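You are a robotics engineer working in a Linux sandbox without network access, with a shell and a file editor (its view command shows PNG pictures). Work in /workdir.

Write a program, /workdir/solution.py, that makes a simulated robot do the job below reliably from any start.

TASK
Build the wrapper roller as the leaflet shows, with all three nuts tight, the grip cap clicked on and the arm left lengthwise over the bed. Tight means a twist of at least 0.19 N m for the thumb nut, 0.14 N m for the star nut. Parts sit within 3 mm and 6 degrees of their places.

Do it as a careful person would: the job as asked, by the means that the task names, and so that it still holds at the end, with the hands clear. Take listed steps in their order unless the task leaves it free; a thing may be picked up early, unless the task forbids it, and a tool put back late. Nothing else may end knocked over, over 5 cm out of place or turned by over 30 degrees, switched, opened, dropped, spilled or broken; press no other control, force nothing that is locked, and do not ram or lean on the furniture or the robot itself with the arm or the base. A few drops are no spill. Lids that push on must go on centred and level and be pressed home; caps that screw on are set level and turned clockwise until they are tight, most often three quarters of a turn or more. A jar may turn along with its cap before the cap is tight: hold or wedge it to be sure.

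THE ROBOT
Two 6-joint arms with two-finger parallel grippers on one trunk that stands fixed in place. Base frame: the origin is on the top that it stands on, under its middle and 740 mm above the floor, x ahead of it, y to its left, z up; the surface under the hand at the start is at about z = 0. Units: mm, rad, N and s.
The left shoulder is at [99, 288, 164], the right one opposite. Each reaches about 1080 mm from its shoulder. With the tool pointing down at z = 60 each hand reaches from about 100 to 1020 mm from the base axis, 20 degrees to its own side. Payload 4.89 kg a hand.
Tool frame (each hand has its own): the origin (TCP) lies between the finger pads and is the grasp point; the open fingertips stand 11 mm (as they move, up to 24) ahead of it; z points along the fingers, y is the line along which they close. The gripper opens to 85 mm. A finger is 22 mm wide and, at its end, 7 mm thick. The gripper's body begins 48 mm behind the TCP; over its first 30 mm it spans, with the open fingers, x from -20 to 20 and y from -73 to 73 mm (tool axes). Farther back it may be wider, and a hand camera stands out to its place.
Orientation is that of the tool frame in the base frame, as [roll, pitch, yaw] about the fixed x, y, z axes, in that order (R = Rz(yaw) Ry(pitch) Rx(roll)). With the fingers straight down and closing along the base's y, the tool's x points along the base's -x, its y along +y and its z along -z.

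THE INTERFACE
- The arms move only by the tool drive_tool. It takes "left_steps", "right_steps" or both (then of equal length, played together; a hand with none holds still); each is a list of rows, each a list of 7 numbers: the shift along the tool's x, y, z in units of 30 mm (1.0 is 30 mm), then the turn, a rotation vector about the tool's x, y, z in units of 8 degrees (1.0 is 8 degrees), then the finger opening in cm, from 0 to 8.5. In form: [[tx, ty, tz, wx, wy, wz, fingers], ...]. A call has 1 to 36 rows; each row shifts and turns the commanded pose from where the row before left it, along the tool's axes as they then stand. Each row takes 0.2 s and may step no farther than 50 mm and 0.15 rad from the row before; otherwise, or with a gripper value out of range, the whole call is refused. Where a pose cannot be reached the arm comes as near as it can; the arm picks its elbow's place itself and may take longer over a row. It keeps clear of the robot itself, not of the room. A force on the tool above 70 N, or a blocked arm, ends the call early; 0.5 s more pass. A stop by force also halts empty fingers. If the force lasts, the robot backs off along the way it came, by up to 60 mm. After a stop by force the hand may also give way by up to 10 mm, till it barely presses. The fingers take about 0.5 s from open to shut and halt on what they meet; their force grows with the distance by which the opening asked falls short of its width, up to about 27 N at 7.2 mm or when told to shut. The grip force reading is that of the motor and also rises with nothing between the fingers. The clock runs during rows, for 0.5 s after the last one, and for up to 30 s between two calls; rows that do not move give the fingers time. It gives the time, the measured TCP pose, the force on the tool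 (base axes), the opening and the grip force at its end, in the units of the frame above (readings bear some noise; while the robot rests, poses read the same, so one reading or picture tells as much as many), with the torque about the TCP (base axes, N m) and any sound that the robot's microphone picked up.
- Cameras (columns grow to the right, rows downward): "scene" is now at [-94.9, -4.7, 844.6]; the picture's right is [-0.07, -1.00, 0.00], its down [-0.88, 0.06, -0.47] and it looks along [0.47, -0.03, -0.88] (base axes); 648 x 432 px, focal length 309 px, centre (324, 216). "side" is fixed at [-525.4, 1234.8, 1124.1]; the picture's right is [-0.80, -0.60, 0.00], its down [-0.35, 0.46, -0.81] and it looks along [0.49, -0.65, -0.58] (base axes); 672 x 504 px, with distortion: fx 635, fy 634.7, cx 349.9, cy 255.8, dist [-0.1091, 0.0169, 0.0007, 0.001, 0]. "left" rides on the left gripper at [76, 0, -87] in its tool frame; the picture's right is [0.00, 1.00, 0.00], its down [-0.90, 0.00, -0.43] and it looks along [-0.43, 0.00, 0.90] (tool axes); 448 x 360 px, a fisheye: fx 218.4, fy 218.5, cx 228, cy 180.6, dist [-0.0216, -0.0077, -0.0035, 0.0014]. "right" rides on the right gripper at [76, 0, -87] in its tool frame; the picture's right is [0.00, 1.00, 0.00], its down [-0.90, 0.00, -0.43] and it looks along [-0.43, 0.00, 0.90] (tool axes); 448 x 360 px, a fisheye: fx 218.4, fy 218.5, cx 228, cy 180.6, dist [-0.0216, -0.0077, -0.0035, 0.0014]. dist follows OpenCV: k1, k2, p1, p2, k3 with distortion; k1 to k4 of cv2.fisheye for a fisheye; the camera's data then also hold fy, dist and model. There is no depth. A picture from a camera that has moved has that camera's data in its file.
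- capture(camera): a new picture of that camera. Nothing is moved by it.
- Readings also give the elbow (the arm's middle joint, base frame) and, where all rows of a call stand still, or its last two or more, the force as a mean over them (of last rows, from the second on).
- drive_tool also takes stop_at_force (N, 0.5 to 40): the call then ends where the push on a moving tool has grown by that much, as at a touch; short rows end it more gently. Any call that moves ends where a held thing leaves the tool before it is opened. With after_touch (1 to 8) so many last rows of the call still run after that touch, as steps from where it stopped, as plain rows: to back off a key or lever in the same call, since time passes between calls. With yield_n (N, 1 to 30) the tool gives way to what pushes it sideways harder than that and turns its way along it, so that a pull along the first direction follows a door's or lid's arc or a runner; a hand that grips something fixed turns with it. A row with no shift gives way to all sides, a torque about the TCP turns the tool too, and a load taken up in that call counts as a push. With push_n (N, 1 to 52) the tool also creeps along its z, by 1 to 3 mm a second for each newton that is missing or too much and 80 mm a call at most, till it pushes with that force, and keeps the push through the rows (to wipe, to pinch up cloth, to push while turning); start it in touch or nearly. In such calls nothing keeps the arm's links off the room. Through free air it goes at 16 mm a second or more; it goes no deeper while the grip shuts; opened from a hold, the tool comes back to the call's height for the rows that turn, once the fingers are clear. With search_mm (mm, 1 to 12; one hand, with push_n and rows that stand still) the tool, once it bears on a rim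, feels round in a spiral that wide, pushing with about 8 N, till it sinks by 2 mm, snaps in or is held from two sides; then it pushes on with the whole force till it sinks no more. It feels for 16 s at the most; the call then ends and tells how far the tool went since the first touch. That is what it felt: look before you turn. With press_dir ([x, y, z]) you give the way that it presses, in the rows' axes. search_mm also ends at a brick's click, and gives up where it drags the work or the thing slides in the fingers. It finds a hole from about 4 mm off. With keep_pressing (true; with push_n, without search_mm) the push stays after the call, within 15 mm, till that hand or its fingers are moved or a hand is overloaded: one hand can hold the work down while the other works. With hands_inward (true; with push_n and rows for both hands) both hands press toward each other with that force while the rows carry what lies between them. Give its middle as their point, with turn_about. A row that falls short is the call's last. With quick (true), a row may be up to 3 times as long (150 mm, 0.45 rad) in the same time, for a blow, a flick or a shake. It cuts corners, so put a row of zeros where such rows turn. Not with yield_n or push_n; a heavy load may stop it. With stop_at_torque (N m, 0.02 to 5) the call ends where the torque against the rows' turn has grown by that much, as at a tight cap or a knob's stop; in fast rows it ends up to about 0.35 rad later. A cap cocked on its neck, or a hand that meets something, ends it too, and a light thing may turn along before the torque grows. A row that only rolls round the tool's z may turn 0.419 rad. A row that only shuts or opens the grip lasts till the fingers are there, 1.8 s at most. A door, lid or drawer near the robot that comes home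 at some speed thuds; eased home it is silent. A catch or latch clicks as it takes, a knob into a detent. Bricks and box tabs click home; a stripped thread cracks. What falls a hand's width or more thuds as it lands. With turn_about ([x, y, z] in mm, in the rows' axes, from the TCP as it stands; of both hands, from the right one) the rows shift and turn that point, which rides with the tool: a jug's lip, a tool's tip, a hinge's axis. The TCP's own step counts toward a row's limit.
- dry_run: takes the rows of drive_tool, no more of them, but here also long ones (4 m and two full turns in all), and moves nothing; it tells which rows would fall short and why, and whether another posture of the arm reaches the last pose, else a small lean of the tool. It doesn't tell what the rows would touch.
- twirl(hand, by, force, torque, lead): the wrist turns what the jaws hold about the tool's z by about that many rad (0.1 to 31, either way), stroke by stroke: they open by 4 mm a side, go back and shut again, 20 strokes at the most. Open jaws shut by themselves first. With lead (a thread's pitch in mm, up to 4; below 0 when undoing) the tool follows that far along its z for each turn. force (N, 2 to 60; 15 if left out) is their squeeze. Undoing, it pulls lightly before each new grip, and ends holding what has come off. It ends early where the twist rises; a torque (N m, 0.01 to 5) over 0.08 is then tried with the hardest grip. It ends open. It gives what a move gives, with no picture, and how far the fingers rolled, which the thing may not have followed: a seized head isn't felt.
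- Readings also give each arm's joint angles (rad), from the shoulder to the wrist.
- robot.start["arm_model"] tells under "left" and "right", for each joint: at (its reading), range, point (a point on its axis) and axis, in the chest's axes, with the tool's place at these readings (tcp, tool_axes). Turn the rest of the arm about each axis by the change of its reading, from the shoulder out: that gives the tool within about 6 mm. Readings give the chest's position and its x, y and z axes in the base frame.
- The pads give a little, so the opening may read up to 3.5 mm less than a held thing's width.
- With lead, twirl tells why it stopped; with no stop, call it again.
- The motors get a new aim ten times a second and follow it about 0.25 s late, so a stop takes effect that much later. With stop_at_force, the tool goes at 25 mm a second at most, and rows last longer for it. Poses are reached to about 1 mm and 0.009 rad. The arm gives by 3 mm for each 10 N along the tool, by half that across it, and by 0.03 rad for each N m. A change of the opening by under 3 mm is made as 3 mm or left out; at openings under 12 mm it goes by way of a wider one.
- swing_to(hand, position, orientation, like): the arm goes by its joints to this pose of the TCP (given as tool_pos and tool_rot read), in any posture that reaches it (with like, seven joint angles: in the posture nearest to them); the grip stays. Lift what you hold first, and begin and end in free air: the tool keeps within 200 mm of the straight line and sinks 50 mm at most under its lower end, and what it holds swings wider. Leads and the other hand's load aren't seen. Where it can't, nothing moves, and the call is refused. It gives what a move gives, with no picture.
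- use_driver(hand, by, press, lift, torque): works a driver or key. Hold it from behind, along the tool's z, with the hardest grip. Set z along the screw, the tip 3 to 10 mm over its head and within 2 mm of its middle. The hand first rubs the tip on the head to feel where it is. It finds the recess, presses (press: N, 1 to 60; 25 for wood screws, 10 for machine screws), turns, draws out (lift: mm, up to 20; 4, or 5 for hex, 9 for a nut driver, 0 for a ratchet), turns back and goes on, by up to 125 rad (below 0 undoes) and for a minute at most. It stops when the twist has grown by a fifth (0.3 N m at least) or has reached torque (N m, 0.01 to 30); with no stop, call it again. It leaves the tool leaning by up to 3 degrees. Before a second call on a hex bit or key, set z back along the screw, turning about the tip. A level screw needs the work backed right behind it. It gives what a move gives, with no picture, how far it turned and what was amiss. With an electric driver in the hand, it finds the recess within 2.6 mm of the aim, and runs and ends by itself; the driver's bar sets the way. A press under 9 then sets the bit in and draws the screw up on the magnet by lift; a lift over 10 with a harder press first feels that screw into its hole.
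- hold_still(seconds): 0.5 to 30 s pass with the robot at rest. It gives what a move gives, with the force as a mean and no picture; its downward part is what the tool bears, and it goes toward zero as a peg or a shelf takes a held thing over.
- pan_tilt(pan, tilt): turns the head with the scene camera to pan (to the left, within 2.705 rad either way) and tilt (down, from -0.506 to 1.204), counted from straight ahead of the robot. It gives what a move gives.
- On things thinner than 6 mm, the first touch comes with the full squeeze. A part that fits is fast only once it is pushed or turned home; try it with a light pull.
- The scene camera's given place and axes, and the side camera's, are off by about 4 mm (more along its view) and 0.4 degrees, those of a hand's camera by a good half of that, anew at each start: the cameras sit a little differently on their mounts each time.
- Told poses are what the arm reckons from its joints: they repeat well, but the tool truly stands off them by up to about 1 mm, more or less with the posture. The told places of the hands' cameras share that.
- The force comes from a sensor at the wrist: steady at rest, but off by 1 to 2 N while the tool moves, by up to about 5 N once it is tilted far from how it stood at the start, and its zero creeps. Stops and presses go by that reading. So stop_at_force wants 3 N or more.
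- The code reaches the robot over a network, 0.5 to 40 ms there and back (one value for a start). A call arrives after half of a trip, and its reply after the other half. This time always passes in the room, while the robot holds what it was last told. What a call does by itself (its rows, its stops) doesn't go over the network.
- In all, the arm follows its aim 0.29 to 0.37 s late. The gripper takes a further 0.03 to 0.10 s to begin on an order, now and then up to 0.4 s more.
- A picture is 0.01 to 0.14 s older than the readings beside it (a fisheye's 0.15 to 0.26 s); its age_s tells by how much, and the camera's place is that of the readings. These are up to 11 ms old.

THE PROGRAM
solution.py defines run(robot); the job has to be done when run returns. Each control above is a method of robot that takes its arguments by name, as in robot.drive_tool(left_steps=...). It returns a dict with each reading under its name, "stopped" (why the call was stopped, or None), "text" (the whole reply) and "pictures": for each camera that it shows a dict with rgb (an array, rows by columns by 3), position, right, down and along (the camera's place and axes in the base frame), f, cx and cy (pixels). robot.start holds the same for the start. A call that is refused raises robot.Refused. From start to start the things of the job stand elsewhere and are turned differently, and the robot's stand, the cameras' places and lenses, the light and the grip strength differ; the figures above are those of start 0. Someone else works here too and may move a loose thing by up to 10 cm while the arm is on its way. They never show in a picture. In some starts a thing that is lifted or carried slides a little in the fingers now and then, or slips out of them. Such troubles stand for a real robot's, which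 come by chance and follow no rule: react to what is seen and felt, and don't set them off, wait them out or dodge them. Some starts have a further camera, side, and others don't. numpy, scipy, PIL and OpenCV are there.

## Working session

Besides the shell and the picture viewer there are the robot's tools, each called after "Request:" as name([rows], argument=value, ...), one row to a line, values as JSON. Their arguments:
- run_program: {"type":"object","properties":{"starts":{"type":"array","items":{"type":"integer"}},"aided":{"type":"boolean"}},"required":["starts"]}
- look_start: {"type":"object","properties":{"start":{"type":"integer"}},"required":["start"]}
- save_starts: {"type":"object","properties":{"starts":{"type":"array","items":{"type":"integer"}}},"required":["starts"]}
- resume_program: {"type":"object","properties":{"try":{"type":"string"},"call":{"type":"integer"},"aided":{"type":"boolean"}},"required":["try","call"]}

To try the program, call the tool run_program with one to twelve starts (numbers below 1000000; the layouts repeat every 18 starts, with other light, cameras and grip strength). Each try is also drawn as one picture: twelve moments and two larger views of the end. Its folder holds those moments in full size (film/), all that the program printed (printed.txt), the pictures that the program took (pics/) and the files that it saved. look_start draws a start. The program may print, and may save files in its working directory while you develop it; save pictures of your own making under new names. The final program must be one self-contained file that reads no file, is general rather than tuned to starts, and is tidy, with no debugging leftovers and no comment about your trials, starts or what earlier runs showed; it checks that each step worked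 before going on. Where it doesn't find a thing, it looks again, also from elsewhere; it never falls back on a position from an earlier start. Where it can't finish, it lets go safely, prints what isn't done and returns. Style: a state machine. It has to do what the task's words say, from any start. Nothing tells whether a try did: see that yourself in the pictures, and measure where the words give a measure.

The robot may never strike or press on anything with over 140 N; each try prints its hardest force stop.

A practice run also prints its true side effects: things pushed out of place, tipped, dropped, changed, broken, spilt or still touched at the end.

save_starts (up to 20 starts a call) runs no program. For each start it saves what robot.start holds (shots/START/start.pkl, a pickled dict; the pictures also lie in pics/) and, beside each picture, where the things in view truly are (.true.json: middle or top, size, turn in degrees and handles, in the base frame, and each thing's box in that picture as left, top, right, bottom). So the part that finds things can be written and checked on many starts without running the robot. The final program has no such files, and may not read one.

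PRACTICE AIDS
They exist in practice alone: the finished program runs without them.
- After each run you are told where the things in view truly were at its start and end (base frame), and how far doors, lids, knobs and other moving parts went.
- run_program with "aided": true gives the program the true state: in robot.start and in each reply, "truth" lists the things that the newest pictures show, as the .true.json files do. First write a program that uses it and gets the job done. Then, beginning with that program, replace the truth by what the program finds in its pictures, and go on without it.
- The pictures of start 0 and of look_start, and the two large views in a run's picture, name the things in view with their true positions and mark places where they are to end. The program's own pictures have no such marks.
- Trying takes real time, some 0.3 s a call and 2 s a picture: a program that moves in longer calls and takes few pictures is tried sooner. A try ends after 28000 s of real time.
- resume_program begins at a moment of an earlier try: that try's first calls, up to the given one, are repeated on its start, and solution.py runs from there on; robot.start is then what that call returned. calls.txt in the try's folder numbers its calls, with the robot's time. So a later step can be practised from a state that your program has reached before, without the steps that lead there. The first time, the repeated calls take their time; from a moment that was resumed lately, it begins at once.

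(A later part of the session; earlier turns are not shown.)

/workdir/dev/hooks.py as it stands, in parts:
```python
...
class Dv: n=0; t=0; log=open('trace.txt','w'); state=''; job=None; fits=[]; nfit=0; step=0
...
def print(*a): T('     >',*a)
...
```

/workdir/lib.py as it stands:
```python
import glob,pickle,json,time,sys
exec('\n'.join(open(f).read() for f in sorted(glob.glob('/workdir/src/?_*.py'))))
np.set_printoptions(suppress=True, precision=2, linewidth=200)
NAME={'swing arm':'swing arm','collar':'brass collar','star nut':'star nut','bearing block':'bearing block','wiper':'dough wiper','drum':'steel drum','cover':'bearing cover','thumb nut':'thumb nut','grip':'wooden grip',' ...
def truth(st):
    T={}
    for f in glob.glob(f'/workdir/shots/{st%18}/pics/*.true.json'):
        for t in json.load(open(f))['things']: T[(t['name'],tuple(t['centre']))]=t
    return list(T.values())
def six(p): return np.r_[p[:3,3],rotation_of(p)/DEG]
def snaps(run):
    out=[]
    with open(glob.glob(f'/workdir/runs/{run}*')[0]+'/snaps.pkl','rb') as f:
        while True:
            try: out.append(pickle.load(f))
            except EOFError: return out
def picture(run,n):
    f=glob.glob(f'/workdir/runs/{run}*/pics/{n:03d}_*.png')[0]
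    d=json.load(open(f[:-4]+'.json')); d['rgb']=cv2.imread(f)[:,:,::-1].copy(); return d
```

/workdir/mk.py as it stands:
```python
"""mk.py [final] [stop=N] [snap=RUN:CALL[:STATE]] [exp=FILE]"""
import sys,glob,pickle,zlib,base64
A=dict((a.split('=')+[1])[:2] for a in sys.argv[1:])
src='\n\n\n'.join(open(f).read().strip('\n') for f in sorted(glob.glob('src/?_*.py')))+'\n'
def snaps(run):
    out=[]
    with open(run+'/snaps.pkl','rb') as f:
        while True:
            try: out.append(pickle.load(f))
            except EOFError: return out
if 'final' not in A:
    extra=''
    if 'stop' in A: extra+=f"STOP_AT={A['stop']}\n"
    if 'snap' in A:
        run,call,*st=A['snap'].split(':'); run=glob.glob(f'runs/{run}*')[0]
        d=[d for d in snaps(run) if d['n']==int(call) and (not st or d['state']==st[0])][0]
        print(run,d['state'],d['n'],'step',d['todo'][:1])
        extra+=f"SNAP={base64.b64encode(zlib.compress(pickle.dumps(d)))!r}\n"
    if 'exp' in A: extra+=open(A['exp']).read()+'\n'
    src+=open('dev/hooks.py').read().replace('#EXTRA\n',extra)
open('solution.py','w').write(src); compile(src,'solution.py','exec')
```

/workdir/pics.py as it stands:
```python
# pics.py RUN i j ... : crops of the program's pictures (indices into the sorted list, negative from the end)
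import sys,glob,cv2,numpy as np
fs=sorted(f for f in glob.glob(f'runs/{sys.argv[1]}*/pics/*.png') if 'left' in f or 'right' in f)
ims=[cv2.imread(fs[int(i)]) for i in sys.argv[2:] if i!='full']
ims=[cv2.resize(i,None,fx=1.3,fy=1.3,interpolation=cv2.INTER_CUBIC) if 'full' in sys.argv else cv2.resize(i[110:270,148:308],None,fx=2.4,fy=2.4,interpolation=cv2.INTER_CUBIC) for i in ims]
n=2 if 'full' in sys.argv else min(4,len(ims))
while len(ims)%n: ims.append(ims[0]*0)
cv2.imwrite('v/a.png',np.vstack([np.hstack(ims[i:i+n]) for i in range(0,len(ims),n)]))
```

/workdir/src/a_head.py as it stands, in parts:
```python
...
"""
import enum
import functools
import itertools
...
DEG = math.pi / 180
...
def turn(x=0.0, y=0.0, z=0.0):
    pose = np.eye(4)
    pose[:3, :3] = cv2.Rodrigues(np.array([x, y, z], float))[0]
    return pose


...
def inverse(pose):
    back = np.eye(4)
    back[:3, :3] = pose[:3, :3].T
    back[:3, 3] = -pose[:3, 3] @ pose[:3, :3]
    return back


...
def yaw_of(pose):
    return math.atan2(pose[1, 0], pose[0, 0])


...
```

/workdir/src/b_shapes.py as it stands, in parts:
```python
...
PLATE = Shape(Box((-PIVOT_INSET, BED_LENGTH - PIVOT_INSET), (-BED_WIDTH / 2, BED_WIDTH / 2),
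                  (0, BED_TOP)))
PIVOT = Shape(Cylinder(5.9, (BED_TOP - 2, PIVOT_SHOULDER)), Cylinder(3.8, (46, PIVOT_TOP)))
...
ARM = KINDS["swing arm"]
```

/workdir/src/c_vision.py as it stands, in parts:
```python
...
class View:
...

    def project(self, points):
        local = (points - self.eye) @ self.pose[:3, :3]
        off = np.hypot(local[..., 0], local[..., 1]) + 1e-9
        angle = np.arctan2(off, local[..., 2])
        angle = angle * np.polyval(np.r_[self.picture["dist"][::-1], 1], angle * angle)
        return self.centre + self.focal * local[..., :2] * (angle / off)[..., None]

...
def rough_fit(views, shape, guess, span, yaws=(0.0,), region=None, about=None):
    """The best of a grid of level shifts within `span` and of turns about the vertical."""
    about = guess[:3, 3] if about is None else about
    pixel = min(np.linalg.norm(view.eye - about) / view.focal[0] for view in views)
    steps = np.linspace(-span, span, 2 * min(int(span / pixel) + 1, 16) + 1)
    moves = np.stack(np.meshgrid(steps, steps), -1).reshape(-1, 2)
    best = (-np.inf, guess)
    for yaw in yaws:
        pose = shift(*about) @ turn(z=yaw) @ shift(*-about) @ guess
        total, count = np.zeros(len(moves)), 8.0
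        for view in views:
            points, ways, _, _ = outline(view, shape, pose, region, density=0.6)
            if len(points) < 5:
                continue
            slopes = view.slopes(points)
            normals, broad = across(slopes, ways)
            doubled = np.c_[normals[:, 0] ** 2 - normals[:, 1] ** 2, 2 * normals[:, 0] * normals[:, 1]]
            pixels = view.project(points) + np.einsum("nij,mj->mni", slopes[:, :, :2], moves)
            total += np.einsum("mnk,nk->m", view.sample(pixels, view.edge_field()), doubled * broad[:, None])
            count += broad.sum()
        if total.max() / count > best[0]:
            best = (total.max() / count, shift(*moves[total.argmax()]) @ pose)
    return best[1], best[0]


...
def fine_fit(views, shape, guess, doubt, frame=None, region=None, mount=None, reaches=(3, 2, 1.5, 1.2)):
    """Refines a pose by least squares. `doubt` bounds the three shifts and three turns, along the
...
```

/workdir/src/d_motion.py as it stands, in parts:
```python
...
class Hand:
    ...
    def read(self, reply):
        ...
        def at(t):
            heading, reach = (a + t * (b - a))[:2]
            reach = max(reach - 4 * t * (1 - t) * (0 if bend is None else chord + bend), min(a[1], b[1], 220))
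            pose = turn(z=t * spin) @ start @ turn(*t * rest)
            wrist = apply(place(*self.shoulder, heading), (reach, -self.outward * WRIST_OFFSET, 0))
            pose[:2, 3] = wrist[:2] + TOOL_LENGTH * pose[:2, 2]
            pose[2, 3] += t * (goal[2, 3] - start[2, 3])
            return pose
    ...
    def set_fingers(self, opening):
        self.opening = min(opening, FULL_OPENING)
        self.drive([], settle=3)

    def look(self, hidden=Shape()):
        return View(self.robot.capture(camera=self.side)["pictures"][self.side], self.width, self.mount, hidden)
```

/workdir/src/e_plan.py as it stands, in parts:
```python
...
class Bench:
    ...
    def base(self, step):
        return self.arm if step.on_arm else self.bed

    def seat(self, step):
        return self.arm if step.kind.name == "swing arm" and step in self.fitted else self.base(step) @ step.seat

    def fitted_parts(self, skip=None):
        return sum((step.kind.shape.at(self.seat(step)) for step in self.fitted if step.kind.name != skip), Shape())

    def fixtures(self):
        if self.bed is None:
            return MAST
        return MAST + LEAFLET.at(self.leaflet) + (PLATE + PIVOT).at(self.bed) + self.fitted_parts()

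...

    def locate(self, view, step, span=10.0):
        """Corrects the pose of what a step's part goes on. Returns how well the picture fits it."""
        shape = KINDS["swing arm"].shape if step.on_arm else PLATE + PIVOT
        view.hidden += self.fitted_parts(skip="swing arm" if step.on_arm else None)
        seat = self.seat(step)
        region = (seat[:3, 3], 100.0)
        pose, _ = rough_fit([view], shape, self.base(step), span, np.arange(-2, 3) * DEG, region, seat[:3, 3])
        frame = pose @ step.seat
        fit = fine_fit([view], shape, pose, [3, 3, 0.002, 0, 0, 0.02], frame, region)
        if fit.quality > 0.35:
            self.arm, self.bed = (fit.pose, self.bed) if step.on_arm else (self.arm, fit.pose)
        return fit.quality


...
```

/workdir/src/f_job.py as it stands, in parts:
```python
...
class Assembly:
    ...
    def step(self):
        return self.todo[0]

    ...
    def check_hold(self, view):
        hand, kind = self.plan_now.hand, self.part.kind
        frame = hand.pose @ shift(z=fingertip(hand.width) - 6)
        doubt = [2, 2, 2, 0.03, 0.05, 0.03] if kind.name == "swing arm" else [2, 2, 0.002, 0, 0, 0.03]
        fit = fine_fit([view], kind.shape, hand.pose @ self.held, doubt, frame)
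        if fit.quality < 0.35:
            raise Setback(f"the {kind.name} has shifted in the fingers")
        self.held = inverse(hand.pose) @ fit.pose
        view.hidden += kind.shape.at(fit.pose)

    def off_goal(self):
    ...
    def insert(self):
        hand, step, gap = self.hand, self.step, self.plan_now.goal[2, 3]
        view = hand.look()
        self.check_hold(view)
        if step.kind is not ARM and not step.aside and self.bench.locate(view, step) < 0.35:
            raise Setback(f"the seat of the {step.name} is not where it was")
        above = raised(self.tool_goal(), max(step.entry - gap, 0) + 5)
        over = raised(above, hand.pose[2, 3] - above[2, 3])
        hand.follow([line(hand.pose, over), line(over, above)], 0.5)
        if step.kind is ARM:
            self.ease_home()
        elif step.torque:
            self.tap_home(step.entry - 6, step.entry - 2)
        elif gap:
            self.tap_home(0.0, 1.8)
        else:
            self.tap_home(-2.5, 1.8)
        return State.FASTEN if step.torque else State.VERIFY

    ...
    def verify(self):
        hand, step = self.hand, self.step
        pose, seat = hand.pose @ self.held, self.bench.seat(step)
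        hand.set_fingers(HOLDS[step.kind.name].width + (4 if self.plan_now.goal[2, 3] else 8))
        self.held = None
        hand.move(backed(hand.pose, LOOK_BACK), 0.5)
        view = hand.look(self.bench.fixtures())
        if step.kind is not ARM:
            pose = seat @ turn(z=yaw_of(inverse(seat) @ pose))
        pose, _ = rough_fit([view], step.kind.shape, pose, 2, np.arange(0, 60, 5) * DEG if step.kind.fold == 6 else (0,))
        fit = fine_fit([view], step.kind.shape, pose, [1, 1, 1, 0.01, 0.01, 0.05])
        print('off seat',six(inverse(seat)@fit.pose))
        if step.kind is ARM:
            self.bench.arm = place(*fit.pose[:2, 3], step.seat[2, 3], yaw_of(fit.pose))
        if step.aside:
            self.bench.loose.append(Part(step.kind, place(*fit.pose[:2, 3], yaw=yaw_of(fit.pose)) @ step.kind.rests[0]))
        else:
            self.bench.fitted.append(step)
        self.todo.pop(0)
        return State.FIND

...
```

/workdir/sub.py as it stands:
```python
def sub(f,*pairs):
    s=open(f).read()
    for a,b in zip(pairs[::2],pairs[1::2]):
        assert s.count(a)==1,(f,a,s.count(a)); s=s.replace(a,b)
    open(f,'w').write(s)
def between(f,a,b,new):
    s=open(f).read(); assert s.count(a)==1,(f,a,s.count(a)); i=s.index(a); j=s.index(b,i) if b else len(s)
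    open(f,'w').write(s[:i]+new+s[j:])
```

Request:
resume_program(try="022_start0", call=195)

```text
start 0: the program ran to its end; ended at 564 s after 56 calls; force stops 0; side effects: none; picture: runs/023_start0/film.png
truly, at the start (base frame, mm): roller bed middle [408.0, 29.0, 30.0], turned -86.0 degrees; swing arm middle [216.0, 24.0, 61.0], turned -92.0 degrees; brass collar middle [325.0, 274.0, 4.0], turned -171.0 degrees; brass collar middle [490.0, 347.0, 4.0], turned -50.0 degrees; brass collar middle [417.0, 461.0, 4.0], turned 170.0 degrees; bearing block middle [261.0, 300.0, 13.0], turned -173.0 degrees; bearing cover middle [317.0, 399.0, 5.0], turned 28.0 degrees; bearing block middle [549.0, 383.0, 13.0], turned -52.0 degrees; bearing cover middle [256.0, 466.0, 5.0], turned -112.0 degrees; dough wiper middle [289.0, -455.0, 13.0], turned -11.0 degrees; steel drum middle [471.0, -303.0, 27.0], turned 15.0 degrees; wooden grip middle [426.0, 394.0, 38.0], turned 149.0 degrees; thumb nut middle [251.0, -265.0, 8.0], turned 74.0 degrees; thumb nut middle [378.0, -307.0, 8.0], turned 61.0 degrees; star nut middle [183.0, -291.0, 9.0], turned -158.0 degrees; grip cap middle [235.0, 394.0, 8.0], turned 74.0 degrees
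truly, at the end (base frame, mm): roller bed middle [408.0, 29.0, 30.0], turned -86.0 degrees; swing arm middle [418.0, 39.0, 68.0], turned -83.0 degrees; brass collar middle [397.0, 183.0, 44.0], turned -180.0 degrees; brass collar middle [397.0, 183.0, 14.0], turned -45.0 degrees; brass collar middle [417.0, 461.0, 4.0], turned 170.0 degrees; bearing block middle [427.0, -52.0, 34.0], turned -83.0 degrees; bearing cover middle [317.0, 399.0, 5.0], turned 28.0 degrees; bearing block middle [404.0, 132.0, 34.0], turned -83.0 degrees; bearing cover middle [256.0, 466.0, 5.0], turned -112.0 degrees; dough wiper middle [445.0, 43.0, 45.0], turned 97.0 degrees; steel drum middle [415.0, 41.0, 30.0], turned 7.0 degrees; wooden grip middle [426.0, 394.0, 38.0], turned 149.0 degrees; thumb nut middle [251.0, -265.0, 8.0], turned 74.0 degrees; thumb nut middle [378.0, -307.0, 8.0], turned 61.0 degrees; star nut middle [397.0, 183.0, 57.0], turned -49.0 degrees; grip cap middle [235.0, 394.0, 8.0], turned 74.0 degrees
calls 251 time 564.2 todo 7
```

```bash
cd /workdir && cat runs/023_start0/trace.txt | cut -c1-210
```

```text
195     0 INSERT
196     0    fit 1 check_hold q=0.53 seen=0.31 d= [ 0.25  0.   -0.   -0.    0.    0.07] at [421.66 133.86  79.55] -86.3
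196     0    fit 2 locate q=0.64 seen=0.43 d= [ 0.01 -0.01 -0.    0.    0.   -0.7 ] at [398.51 184.56  18.  ] -86.9
197   454    l drive 8  [410.3, 132.9, 96.5] F [-1.0, -0.24, 0.16] M [0.04, -0.14, -0.03] w 14.0  
198   458    l drive 22 {'force': 5} [410.5, 132.6, 65.5] F [-1.2, -0.6, 1.8] M [0.09, -0.16, -0.05] w 14.0 row 19: TOUCH 
198   458 VERIFY
199   460    l drive 3  [411.3, 132.7, 65.4] F [-1.16, -0.62, 0.78] M [0.09, -0.19, -0.06] w 22.0  
200   462    l drive 7  [448.4, 135.1, 125.6] F [-1.52, -0.17, -0.21] M [0.05, -0.21, -0.03] w 22.0  
201   462    fit 3 verify q=0.68 seen=0.77 d= [ 0.02 -0.42  0.1   0.08  0.01  0.89] at [400.9  132.49  21.1 ] -85.9
201   462      > off seat [ 0.02 -0.42  0.1   0.08  0.01  1.  ]
201   462 ===== 5 outer bearing block
202   462 PLAN left part [260.35 300.99  -0.  ] grasp [  0.     8.68  43.72 -25.07  25.07  87.44] pick [-26.04 306.56  18.73  26.43 -52.7 ] goal [0. 0. 0. 0. 0. 0.] cpu 0.1
202   462 PICK
203   466    l drive 19  [266.3, 255.4, 103.3] F [-0.45, 0.81, 0.96] M [-0.13, -0.07, -0.05] w 30.0  
204   466    fit 4 pick q=0.68 seen=1.00 d= [-0.35 -0.4  -0.   -0.    0.    2.46] at [260.93 300.59  -0.  ] -170.7
205   468    l drive 5  [265.4, 272.3, 76.5] F [-0.68, 0.53, 0.86] M [-0.1, -0.1, -0.07] w 30.0  
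206   471    l drive 11 {'force': 8} [262.3, 291.7, 43.5] F [-1.36, 0.75, 0.83] M [-0.17, -0.19, -0.1] w 30.0  
207   472    l drive 3  [262.3, 291.7, 43.6] F [-1.35, 0.75, 0.88] M [-0.16, -0.17, -0.1] w 14.4  
208   472    fit 5 pick q=0.52 seen=0.46 d= [ 0.81  0.1  -0.    0.   -0.    0.31] at [261.74 300.69  -0.  ] -170.4
209   474    l drive 9  [266.7, 263.4, 103.5] F [-0.84, 0.81, 0.12] M [-0.07, -0.06, -0.05] w 14.0  
209   474 CARRY
210   481 INSERT
211   481    fit 6 check_hold q=0.49 seen=0.42 d= [-0.98 -0.84  0.    0.    0.    0.24] at [432.38 -53.76  78.68] -87.0
211   481    fit 7 locate q=0.75 seen=0.56 d= [ 0.71 -0.08 -0.    0.   -0.   -0.39] at [398.66 184.6   18.  ] -86.3
212   483    l drive 8  [421.7, -52.5, 96.3] F [-0.54, -1.12, -0.39] M [0.15, -0.07, -0.1] w 14.0  
213   488    l drive 22 {'force': 5} [421.2, -53.0, 64.6] F [-2.24, -0.41, 5.12] M [0.08, -0.16, -0.06] w 14.0 row 21: TOUCH 
213   488 VERIFY
214   489    l drive 3  [421.2, -53.0, 64.6] F [-1.2, -0.69, 0.24] M [0.06, -0.17, -0.05] w 22.0  
215   491    l drive 7  [458.7, -50.6, 124.8] F [-0.86, -0.22, -0.36] M [0.07, -0.1, -0.06] w 22.0  
216   491    fit 8 verify q=0.74 seen=0.80 d= [ 0.06 -0.31  0.07  0.05  0.02  0.12] at [413.74 -53.08  21.07] -86.4
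216   491      > off seat [ 0.06 -0.31  0.07  0.05  0.02 -0.08]
216   491 ===== 6 wiper
218   497   dry right hand would fall short: row 7 (row 7: the arm would meet the robot's body; short by 15.0 mm and 0.0 rad; another posture of the arm reaches the last pose)
219   497   dry right hand would fall short: row 13 (row 13: the arm would meet the robot's body; short by 15.0 mm and 0.0 rad; another posture of the arm reaches the last pose
220   497 PLAN right part [ 288.93 -453.59   -0.  ] grasp [ 2.54  0.   34.32  0.   15.    0.  ] pick [-35.89 264.47  13.7   -6.16  23.76] goal [  0.   0.   0.   0.   0. 180.] cpu 0.6
220   497 PICK
221   502    r drive 15  [306.9, -456.8, 94.7] F [-0.4, -0.31, -0.19] M [0.03, -0.08, -0.01] w 29.6  
222   502    fit 9 pick q=0.89 seen=1.00 d= [ 0.05 -0.3  -0.    0.    0.    0.18] at [ 288.1  -453.89   -0.  ] -11.2
223   503    r drive 5  [299.2, -456.5, 66.3] F [-0.2, -0.1, -0.36] M [0.01, -0.05, 0.01] w 29.6  
224   506    r drive 10 {'force': 8} [290.8, -454.0, 34.8] F [-0.16, -0.09, -0.24] M [0.0, -0.05, 0.02] w 29.6  
225   507    r drive 3  [290.8, -454.0, 34.8] F [-0.23, 0.02, -0.08] M [0.0, -0.05, 0.03] w 14.0  
226   507    fit 10 pick q=0.86 seen=0.55 d= [ 0.26  0.71 -0.    0.    0.   -0.36] at [ 288.36 -453.19   -0.  ] -11.6
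227   510    r drive 8  [302.6, -457.0, 94.8] F [-0.57, -0.09, -0.86] M [0.04, -0.09, 0.01] w 14.0  
227   510 CARRY
229   519 INSERT
230   519    fit 11 check_hold q=0.83 seen=0.55 d= [-1.33  0.03  0.    0.   -0.    0.09] at [437.98  52.11  74.16] 93.7
230   519    fit 12 locate q=0.73 seen=0.31 d= [ 0.09 -0.52 -0.   -0.    0.    0.38] at [395.53 184.21  18.  ] -85.9
231   521    r drive 7  [437.0, 42.9, 84.2] F [-0.07, 0.14, -0.14] M [-0.04, -0.05, 0.0] w 14.0  
232   524    r drive 15 {'force': 5} [437.4, 42.7, 66.3] F [0.1, 0.0, 1.0] M [0.03, 0.01, -0.02] w 14.0 row 13: TOUCH 
232   524 VERIFY
233   526    r drive 3  [437.4, 42.7, 66.3] F [0.07, -0.1, 0.52] M [0.02, -0.04, 0.01] w 22.0  
234   528    r drive 7  [436.7, 58.9, 126.4] F [-0.19, 0.17, 0.03] M [-0.06, -0.02, -0.01] w 22.0  
235   528    fit 13 verify q=0.93 seen=1.00 d= [ 0.23 -0.38  0.04  0.05 -0.05 -0.05] at [436.49  41.27  31.04] 93.7
235   528      > off seat [  0.39  -0.33   0.04   0.08   0.08 179.6 ]
235   528 ===== 7 drum
236   528 PLAN right part [ 472.2  -303.02   27.3 ] grasp [ 0.    0.   16.57  0.    0.    0.  ] pick [ -2.38 406.99   0.     0.   -72.88] goal [  0.     0.     8.5    0.   -78.91 161.78] cpu 0.3
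236   528 PICK
237   534    r drive 29  [472.9, -303.1, 103.3] F [-0.19, -0.34, -0.03] M [0.02, -0.04, 0.02] w 54.8  
238   534    fit 14 pick q=0.57 seen=1.00 d= [-0.29 -0.24  0.    0.    0.    0.18] at [ 470.16 -301.51   27.3 ] -75.1
239   536    r drive 5  [470.3, -301.7, 75.9] F [-0.09, -0.59, 0.39] M [0.06, -0.07, 0.01] w 54.8  
240   539    r drive 9 {'force': 8} [470.5, -302.0, 44.1] F [-0.43, -0.57, 0.07] M [0.04, -0.15, 0.0] w 54.8  
241   540    r drive 3  [470.6, -302.0, 44.3] F [-0.26, -0.57, 0.32] M [0.11, -0.04, 0.0] w 38.8  
242   540    fit 15 pick q=0.62 seen=0.71 d= [ 0.06 -0.81  0.    0.    0.   -0.23] at [ 470.22 -302.32   27.3 ] -75.3
243   542    r drive 8  [470.0, -302.2, 103.6] F [-0.3, -0.5, -3.63] M [0.09, -0.06, -0.02] w 38.8  
243   542 CARRY
245   554 INSERT
246   554    fit 16 check_hold q=0.62 seen=0.72 d= [-0.31  1.33 -0.    0.   -0.    0.05] at [365.6   37.03  83.35] 93.9
246   554    fit 17 locate q=0.71 seen=0.23 d= [-0.15 -1.6  -0.    0.   -0.    0.87] at [395.92 184.29  18.  ] -86.0
247   557    r drive 9  [392.4, 38.5, 68.4] F [0.43, -2.34, -1.97] M [0.14, 0.29, 0.23] w 38.8  
248   560    r drive 14 {'force': 5} [394.4, 38.4, 49.9] F [0.12, -2.01, -2.21] M [0.11, 0.24, 0.15] w 38.8  
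248   560 VERIFY
249   562    r drive 3  [394.4, 38.4, 49.9] F [0.32, -2.1, 0.45] M [0.11, 0.26, 0.18] w 42.4  
250   564    r drive 9  [317.8, 31.9, 109.8] F [0.6, -2.15, 1.34] M [0.13, 0.27, 0.18] w 42.4  
251   564    fit 18 verify q=0.60 seen=0.89 d= [-0.11 -2.5   1.3   0.    0.81 -0.28] at [410.44  40.93  31.4 ] 93.6
251   564      > off seat [ -1.08   4.59   1.3   -1.28   0.01 179.62]
```

```bash
cd /workdir && python3 - <<'E'
exec(open('sub.py').read())
sub('src/a_head.py',"import enum\n","import copy\nimport enum\n")
sub('src/c_vision.py',"""    def project(self, points):
""","""    def behind(self, shape):
        \"\"\"The same view, in which a shape hides what lies behind it.\"\"\"
        view = copy.copy(self)
        view.hidden = self.hidden + shape
        return view

    def project(self, points):
""")
between('src/e_plan.py',"    def locate(self","\n\n# ----","""    def locate(self, view, step):
        \"\"\"Corrects the pose of what a step's part goes on. Returns whether the picture shows it.\"\"\"
        view = view.behind(self.fitted_parts(skip=ARM if step.on_arm else None))
        region = (self.seat(step)[:3, 3], 100.0)
        if step.on_arm:
            shape, span, swings = ARM.shape, 4, np.arange(-9, 10) * 0.8 * DEG
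        else:
            shape, span, swings = PLATE + PIVOT, 10, np.arange(-2, 3) * DEG
        pose, _ = rough_fit([view], shape, self.base(step), span, swings, region, self.base(step)[:3, 3])
        frame = pose @ step.seat
        fit = fine_fit([view], shape, pose, [3, 3, 0.002, 0, 0, 0.02], frame, (frame[:3, 3], 100.0))
        if fit.quality > 0.35:
            self.arm, self.bed = (fit.pose, self.bed) if step.on_arm else (self.arm, fit.pose)
        return fit.quality > 0.35
""")
sub('src/e_plan.py',"if step.kind.name != skip","if step.kind is not skip",'step.kind.name == "swing arm" and','step.kind is ARM and')
sub('src/c_vision.py',"min(np.linalg.norm(view.eye - about) / view.focal[0] for view in views)","min(np.linalg.norm(view.eye - (region or [about])[0]) / view.focal[0] for view in views)")
sub('src/f_job.py',"""        view = hand.look()
        self.check_hold(view)
        if step.kind is not ARM and not step.aside and self.bench.locate(view, step) < 0.35:
""","""        view = hand.look()
        self.check_hold(view)
        view = view.behind(step.kind.shape.at(hand.pose @ self.held))
        if step.kind is not ARM and not step.aside and not self.bench.locate(view, step):
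""","""        view.hidden += kind.shape.at(fit.pose)
""","",
"""        pose, seat = hand.pose @ self.held, self.bench.seat(step)
""","""        pose, seat = hand.pose @ self.held, self.bench.seat(step)
        spin = turn(z=yaw_of(inverse(seat) @ pose))
""","""        view = hand.look(self.bench.fixtures())
        if step.kind is not ARM:
            pose = seat @ turn(z=yaw_of(inverse(seat) @ pose))
""","""        view = hand.look()
        if step.kind is not ARM:
            if not step.aside:
                self.bench.locate(view.behind(step.kind.shape.at(seat)), step)
            seat = self.bench.seat(step)
            pose = seat @ spin
        view = view.behind(self.bench.fixtures())
""")
E
python3 - <<'E'
exec(open('/workdir/lib.py').read())
for t in truth(0): print(t['name'],t.get('size'),t['centre'][2]) 
E
python3 mk.py snap=023:248:VERIFY stop=14
```

```text
roller bed [380.0, 150.0, 61.0] 30.0
swing arm [322.0, 70.0, 115.0] 61.0
brass collar [32.0, 32.0, 8.0] 4.0
brass collar [32.0, 32.0, 8.0] 4.0
brass collar [32.0, 32.0, 8.0] 4.0
bearing block [14.0, 22.0, 27.0] 13.0
bearing cover [16.0, 64.0, 10.0] 5.0
bearing block [14.0, 22.0, 27.0] 13.0
bearing cover [16.0, 64.0, 10.0] 5.0
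dough wiper [130.0, 14.0, 26.0] 13.0
steel drum [39.0, 39.0, 199.0] 27.0
wooden grip [32.0, 32.0, 75.0] 38.0
thumb nut [27.0, 27.0, 15.0] 8.0
thumb nut [27.0, 27.0, 15.0] 8.0
star nut [32.0, 32.0, 17.0] 9.0
grip cap [24.0, 24.0, 15.0] 8.0
runs/023_start0 VERIFY 248 step [7]
```

Request:
resume_program(try="023_start0", call=248)

```text
start 0: the program ran to its end; ended at 587 s after 13 calls; force stops 0; side effects: none; picture: runs/024_start0/film.png
truly, at the start (base frame, mm): roller bed middle [408.0, 29.0, 30.0], turned -86.0 degrees; swing arm middle [216.0, 24.0, 61.0], turned -92.0 degrees; brass collar middle [325.0, 274.0, 4.0], turned -171.0 degrees; brass collar middle [490.0, 347.0, 4.0], turned -50.0 degrees; brass collar middle [417.0, 461.0, 4.0], turned 170.0 degrees; bearing block middle [261.0, 300.0, 13.0], turned -173.0 degrees; bearing cover middle [317.0, 399.0, 5.0], turned 28.0 degrees; bearing block middle [549.0, 383.0, 13.0], turned -52.0 degrees; bearing cover middle [256.0, 466.0, 5.0], turned -112.0 degrees; dough wiper middle [289.0, -455.0, 13.0], turned -11.0 degrees; steel drum middle [471.0, -303.0, 27.0], turned 15.0 degrees; wooden grip middle [426.0, 394.0, 38.0], turned 149.0 degrees; thumb nut middle [251.0, -265.0, 8.0], turned 74.0 degrees; thumb nut middle [378.0, -307.0, 8.0], turned 61.0 degrees; star nut middle [183.0, -291.0, 9.0], turned -158.0 degrees; grip cap middle [235.0, 394.0, 8.0], turned 74.0 degrees
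truly, at the end (base frame, mm): roller bed middle [408.0, 29.0, 30.0], turned -86.0 degrees; swing arm middle [418.0, 39.0, 68.0], turned -83.0 degrees; brass collar middle [397.0, 183.0, 44.0], turned -180.0 degrees; brass collar middle [397.0, 183.0, 14.0], turned -45.0 degrees; brass collar middle [417.0, 461.0, 4.0], turned 170.0 degrees; bearing block middle [427.0, -52.0, 34.0], turned -83.0 degrees; bearing cover middle [317.0, 399.0, 5.0], turned 28.0 degrees; bearing block middle [404.0, 132.0, 34.0], turned -83.0 degrees; bearing cover middle [279.0, 532.0, 5.0], turned -101.0 degrees; dough wiper middle [445.0, 43.0, 45.0], turned 97.0 degrees; steel drum middle [415.0, 41.0, 30.0], turned 7.0 degrees; wooden grip middle [426.0, 394.0, 38.0], turned 149.0 degrees; thumb nut middle [251.0, -265.0, 8.0], turned 74.0 degrees; thumb nut middle [378.0, -307.0, 8.0], turned 61.0 degrees; star nut middle [397.0, 183.0, 57.0], turned -49.0 degrees; grip cap middle [235.0, 394.0, 8.0], turned 74.0 degrees
calls 261 time 586.6 todo 7
```

```bash
cd /workdir && cat runs/024_start0/trace.txt | cut -c1-210; python3 pics.py 024 0 1 full
```

```text
248     0 VERIFY
249   562    r drive 3  [394.2, 38.5, 49.7] F [0.32, -2.09, 0.43] M [0.12, 0.24, 0.2] w 42.4  
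250   564    r drive 9  [317.8, 32.1, 109.8] F [0.6, -2.15, 1.34] M [0.13, 0.27, 0.18] w 42.4  
251   564    fit 1 locate q=0.64 seen=0.45 d= [0.26 0.14 0.   0.   0.   0.38] at [397.13 183.94  18.  ] -83.3
251   564    fit 2 verify q=0.82 seen=0.88 d= [ 0.01  0.54 -0.15 -0.    0.09  0.28] at [414.62  41.79  29.95] 96.9
251   564      > off seat [  -1.88    0.69   -0.15    0.14    0.   -179.82]
251   564 ===== 8 inner cover
254   573   dry left hand would fall short: row 7, 8 (row 7: the arm would meet the robot's body; short by 41.0 mm and 0.0 rad; another posture of the arm reaches the last pose
255   573   dry left hand would fall short: row 7, 8 (row 7: the arm would meet the robot's body; short by 41.0 mm and 0.0 rad; another posture of the arm reaches the last pose
256   573 PLAN left part [256.79 466.64  -0.  ] grasp [ -0.82   0.    21.71   0.   -15.     0.  ] pick [  58.96  204.01   14.8    -2.47 -170.76] goal [0. 0. 0. 0. 0. 0.] cpu 0.4
256   573 PICK
257   580    l drive 29  [263.8, 482.1, 81.7] F [-0.37, 0.05, -0.12] M [-0.04, -0.12, 0.03] w 80.4  
258   580    fit 3 pick q=0.78 seen=1.00 d= [-0.22 -0.33 -0.   -0.    0.   -0.06] at [256.58 467.19  -0.  ] -111.5
259   582    l drive 5  [260.3, 476.0, 54.6] F [-0.45, -0.22, -0.52] M [0.03, -0.07, 0.01] w 80.4  
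260   584    l drive 10 {'force': 8} [256.4, 467.9, 21.1] F [-0.14, 0.21, 0.21] M [0.01, -0.07, 0.02] w 80.4  
261   587    l drive 3  [256.7, 468.3, 25.9] F [-1.46, -1.39, 12.75] M [0.03, -0.04, 0.01] w 0.0 row 2: the held thing left the tool [cmd=meas] 
261   587   !! Setback the fingers closed to 0 mm on the cover
261   587      > PICK: the fingers closed to 0 mm on the cover
261   587 RECOVER
```

View /workdir/v/a.png

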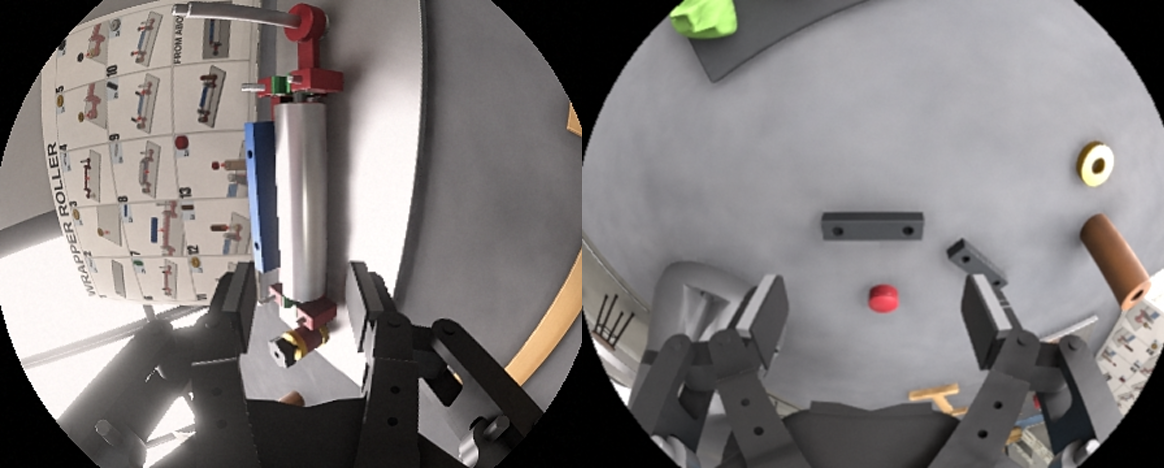

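```bash
cd /workdir && ls runs/024_start0/film; tail -5 runs/024_start0/calls.txt; python3 - <<'E'
import cv2,glob,numpy as np
fs=sorted(glob.glob('runs/024_start0/film/*.png'))
ims=[cv2.imread(f) for f in fs[-6:]]
print(ims[0].shape)
ims=[cv2.resize(i[170:330,60:260],None,fx=2,fy=2,interpolation=cv2.INTER_CUBIC) for i in ims]
cv2.imwrite('v/a.png',np.vstack([np.hstack(ims[:3]),np.hstack(ims[3:])]))
E
```

```text
00_446s.png
01_471s.png
02_471s.png
03_497s.png
04_497s.png
05_524s.png
06_524s.png
07_554s.png
08_554s.png
09_584s.png
10_584s.png
11_587s.png
257 580.0 s drive_tool
258 580.0 s capture
259 581.7 s drive_tool
260 584.3 s drive_tool
261 586.6 s drive_tool
(400, 640, 3)
```

View /workdir/v/a.png

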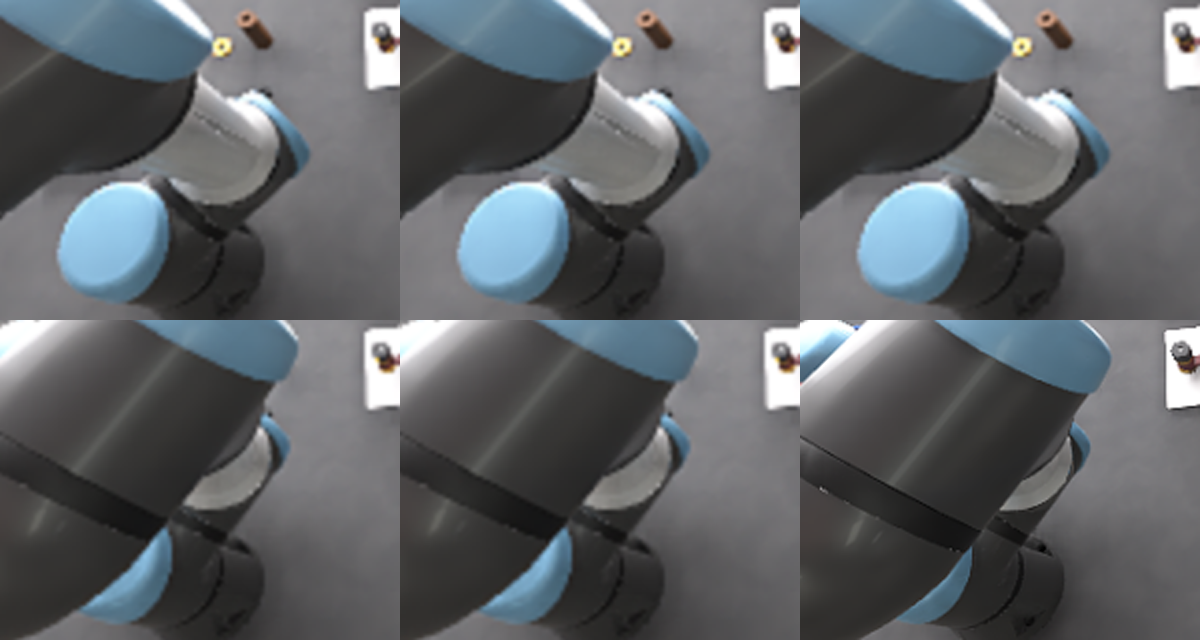

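```bash
cd /workdir && cat > dev/x1.py <<'E'
def experiment(job,state):
    Dv.state='PICK'; h=job.hands[0]; job.hand=h; h.opening=80
    h.look()
    for w in (70,60,0):
        h.set_fingers(w); h.look()
E
python3 mk.py snap=024:256:PICK exp=dev/x1.py
```

```text
runs/024_start0 PICK 256 step [8]
```

Request:
resume_program(try="024_start0", call=260)

```text
start 0: the program ran to its end; ended at 589 s after 7 calls; force stops 0; side effects: none; picture: runs/025_start0/film.png
truly, at the start (base frame, mm): roller bed middle [408.0, 29.0, 30.0], turned -86.0 degrees; swing arm middle [216.0, 24.0, 61.0], turned -92.0 degrees; brass collar middle [325.0, 274.0, 4.0], turned -171.0 degrees; brass collar middle [490.0, 347.0, 4.0], turned -50.0 degrees; brass collar middle [417.0, 461.0, 4.0], turned 170.0 degrees; bearing block middle [261.0, 300.0, 13.0], turned -173.0 degrees; bearing cover middle [317.0, 399.0, 5.0], turned 28.0 degrees; bearing block middle [549.0, 383.0, 13.0], turned -52.0 degrees; bearing cover middle [256.0, 466.0, 5.0], turned -112.0 degrees; dough wiper middle [289.0, -455.0, 13.0], turned -11.0 degrees; steel drum middle [471.0, -303.0, 27.0], turned 15.0 degrees; wooden grip middle [426.0, 394.0, 38.0], turned 149.0 degrees; thumb nut middle [251.0, -265.0, 8.0], turned 74.0 degrees; thumb nut middle [378.0, -307.0, 8.0], turned 61.0 degrees; star nut middle [183.0, -291.0, 9.0], turned -158.0 degrees; grip cap middle [235.0, 394.0, 8.0], turned 74.0 degrees
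truly, at the end (base frame, mm): roller bed middle [408.0, 29.0, 30.0], turned -86.0 degrees; swing arm middle [418.0, 39.0, 68.0], turned -83.0 degrees; brass collar middle [397.0, 183.0, 44.0], turned -180.0 degrees; brass collar middle [397.0, 183.0, 14.0], turned -45.0 degrees; brass collar middle [417.0, 461.0, 4.0], turned 170.0 degrees; bearing block middle [427.0, -52.0, 34.0], turned -83.0 degrees; bearing cover middle [317.0, 399.0, 5.0], turned 28.0 degrees; bearing block middle [404.0, 132.0, 34.0], turned -83.0 degrees; bearing cover middle [279.0, 532.0, 5.0], turned -101.0 degrees; dough wiper middle [445.0, 43.0, 45.0], turned 97.0 degrees; steel drum middle [415.0, 41.0, 30.0], turned 7.0 degrees; wooden grip middle [426.0, 394.0, 38.0], turned 149.0 degrees; thumb nut middle [251.0, -265.0, 8.0], turned 74.0 degrees; thumb nut middle [378.0, -307.0, 8.0], turned 61.0 degrees; star nut middle [397.0, 183.0, 57.0], turned -49.0 degrees; grip cap middle [235.0, 394.0, 8.0], turned 74.0 degrees
calls 263 time 589.3 todo 7
```

```bash
cd /workdir && cat runs/025_start0/trace.txt | cut -c1-210; python3 pics.py 025 0 1 full
```

```text
258   586    l drive 3  [256.0, 467.9, 20.9] F [-0.12, 0.16, 0.27] M [-0.04, 0.0, 0.02] w 70.4  
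260   587    l drive 3  [256.1, 468.0, 21.1] F [-0.05, 0.18, 0.67] M [-0.01, -0.02, 0.02] w 60.4  
262   589    l drive 3  [256.4, 468.5, 26.0] F [-2.82, -0.96, 15.23] M [0.09, -0.03, 0.03] w 0.0  
```

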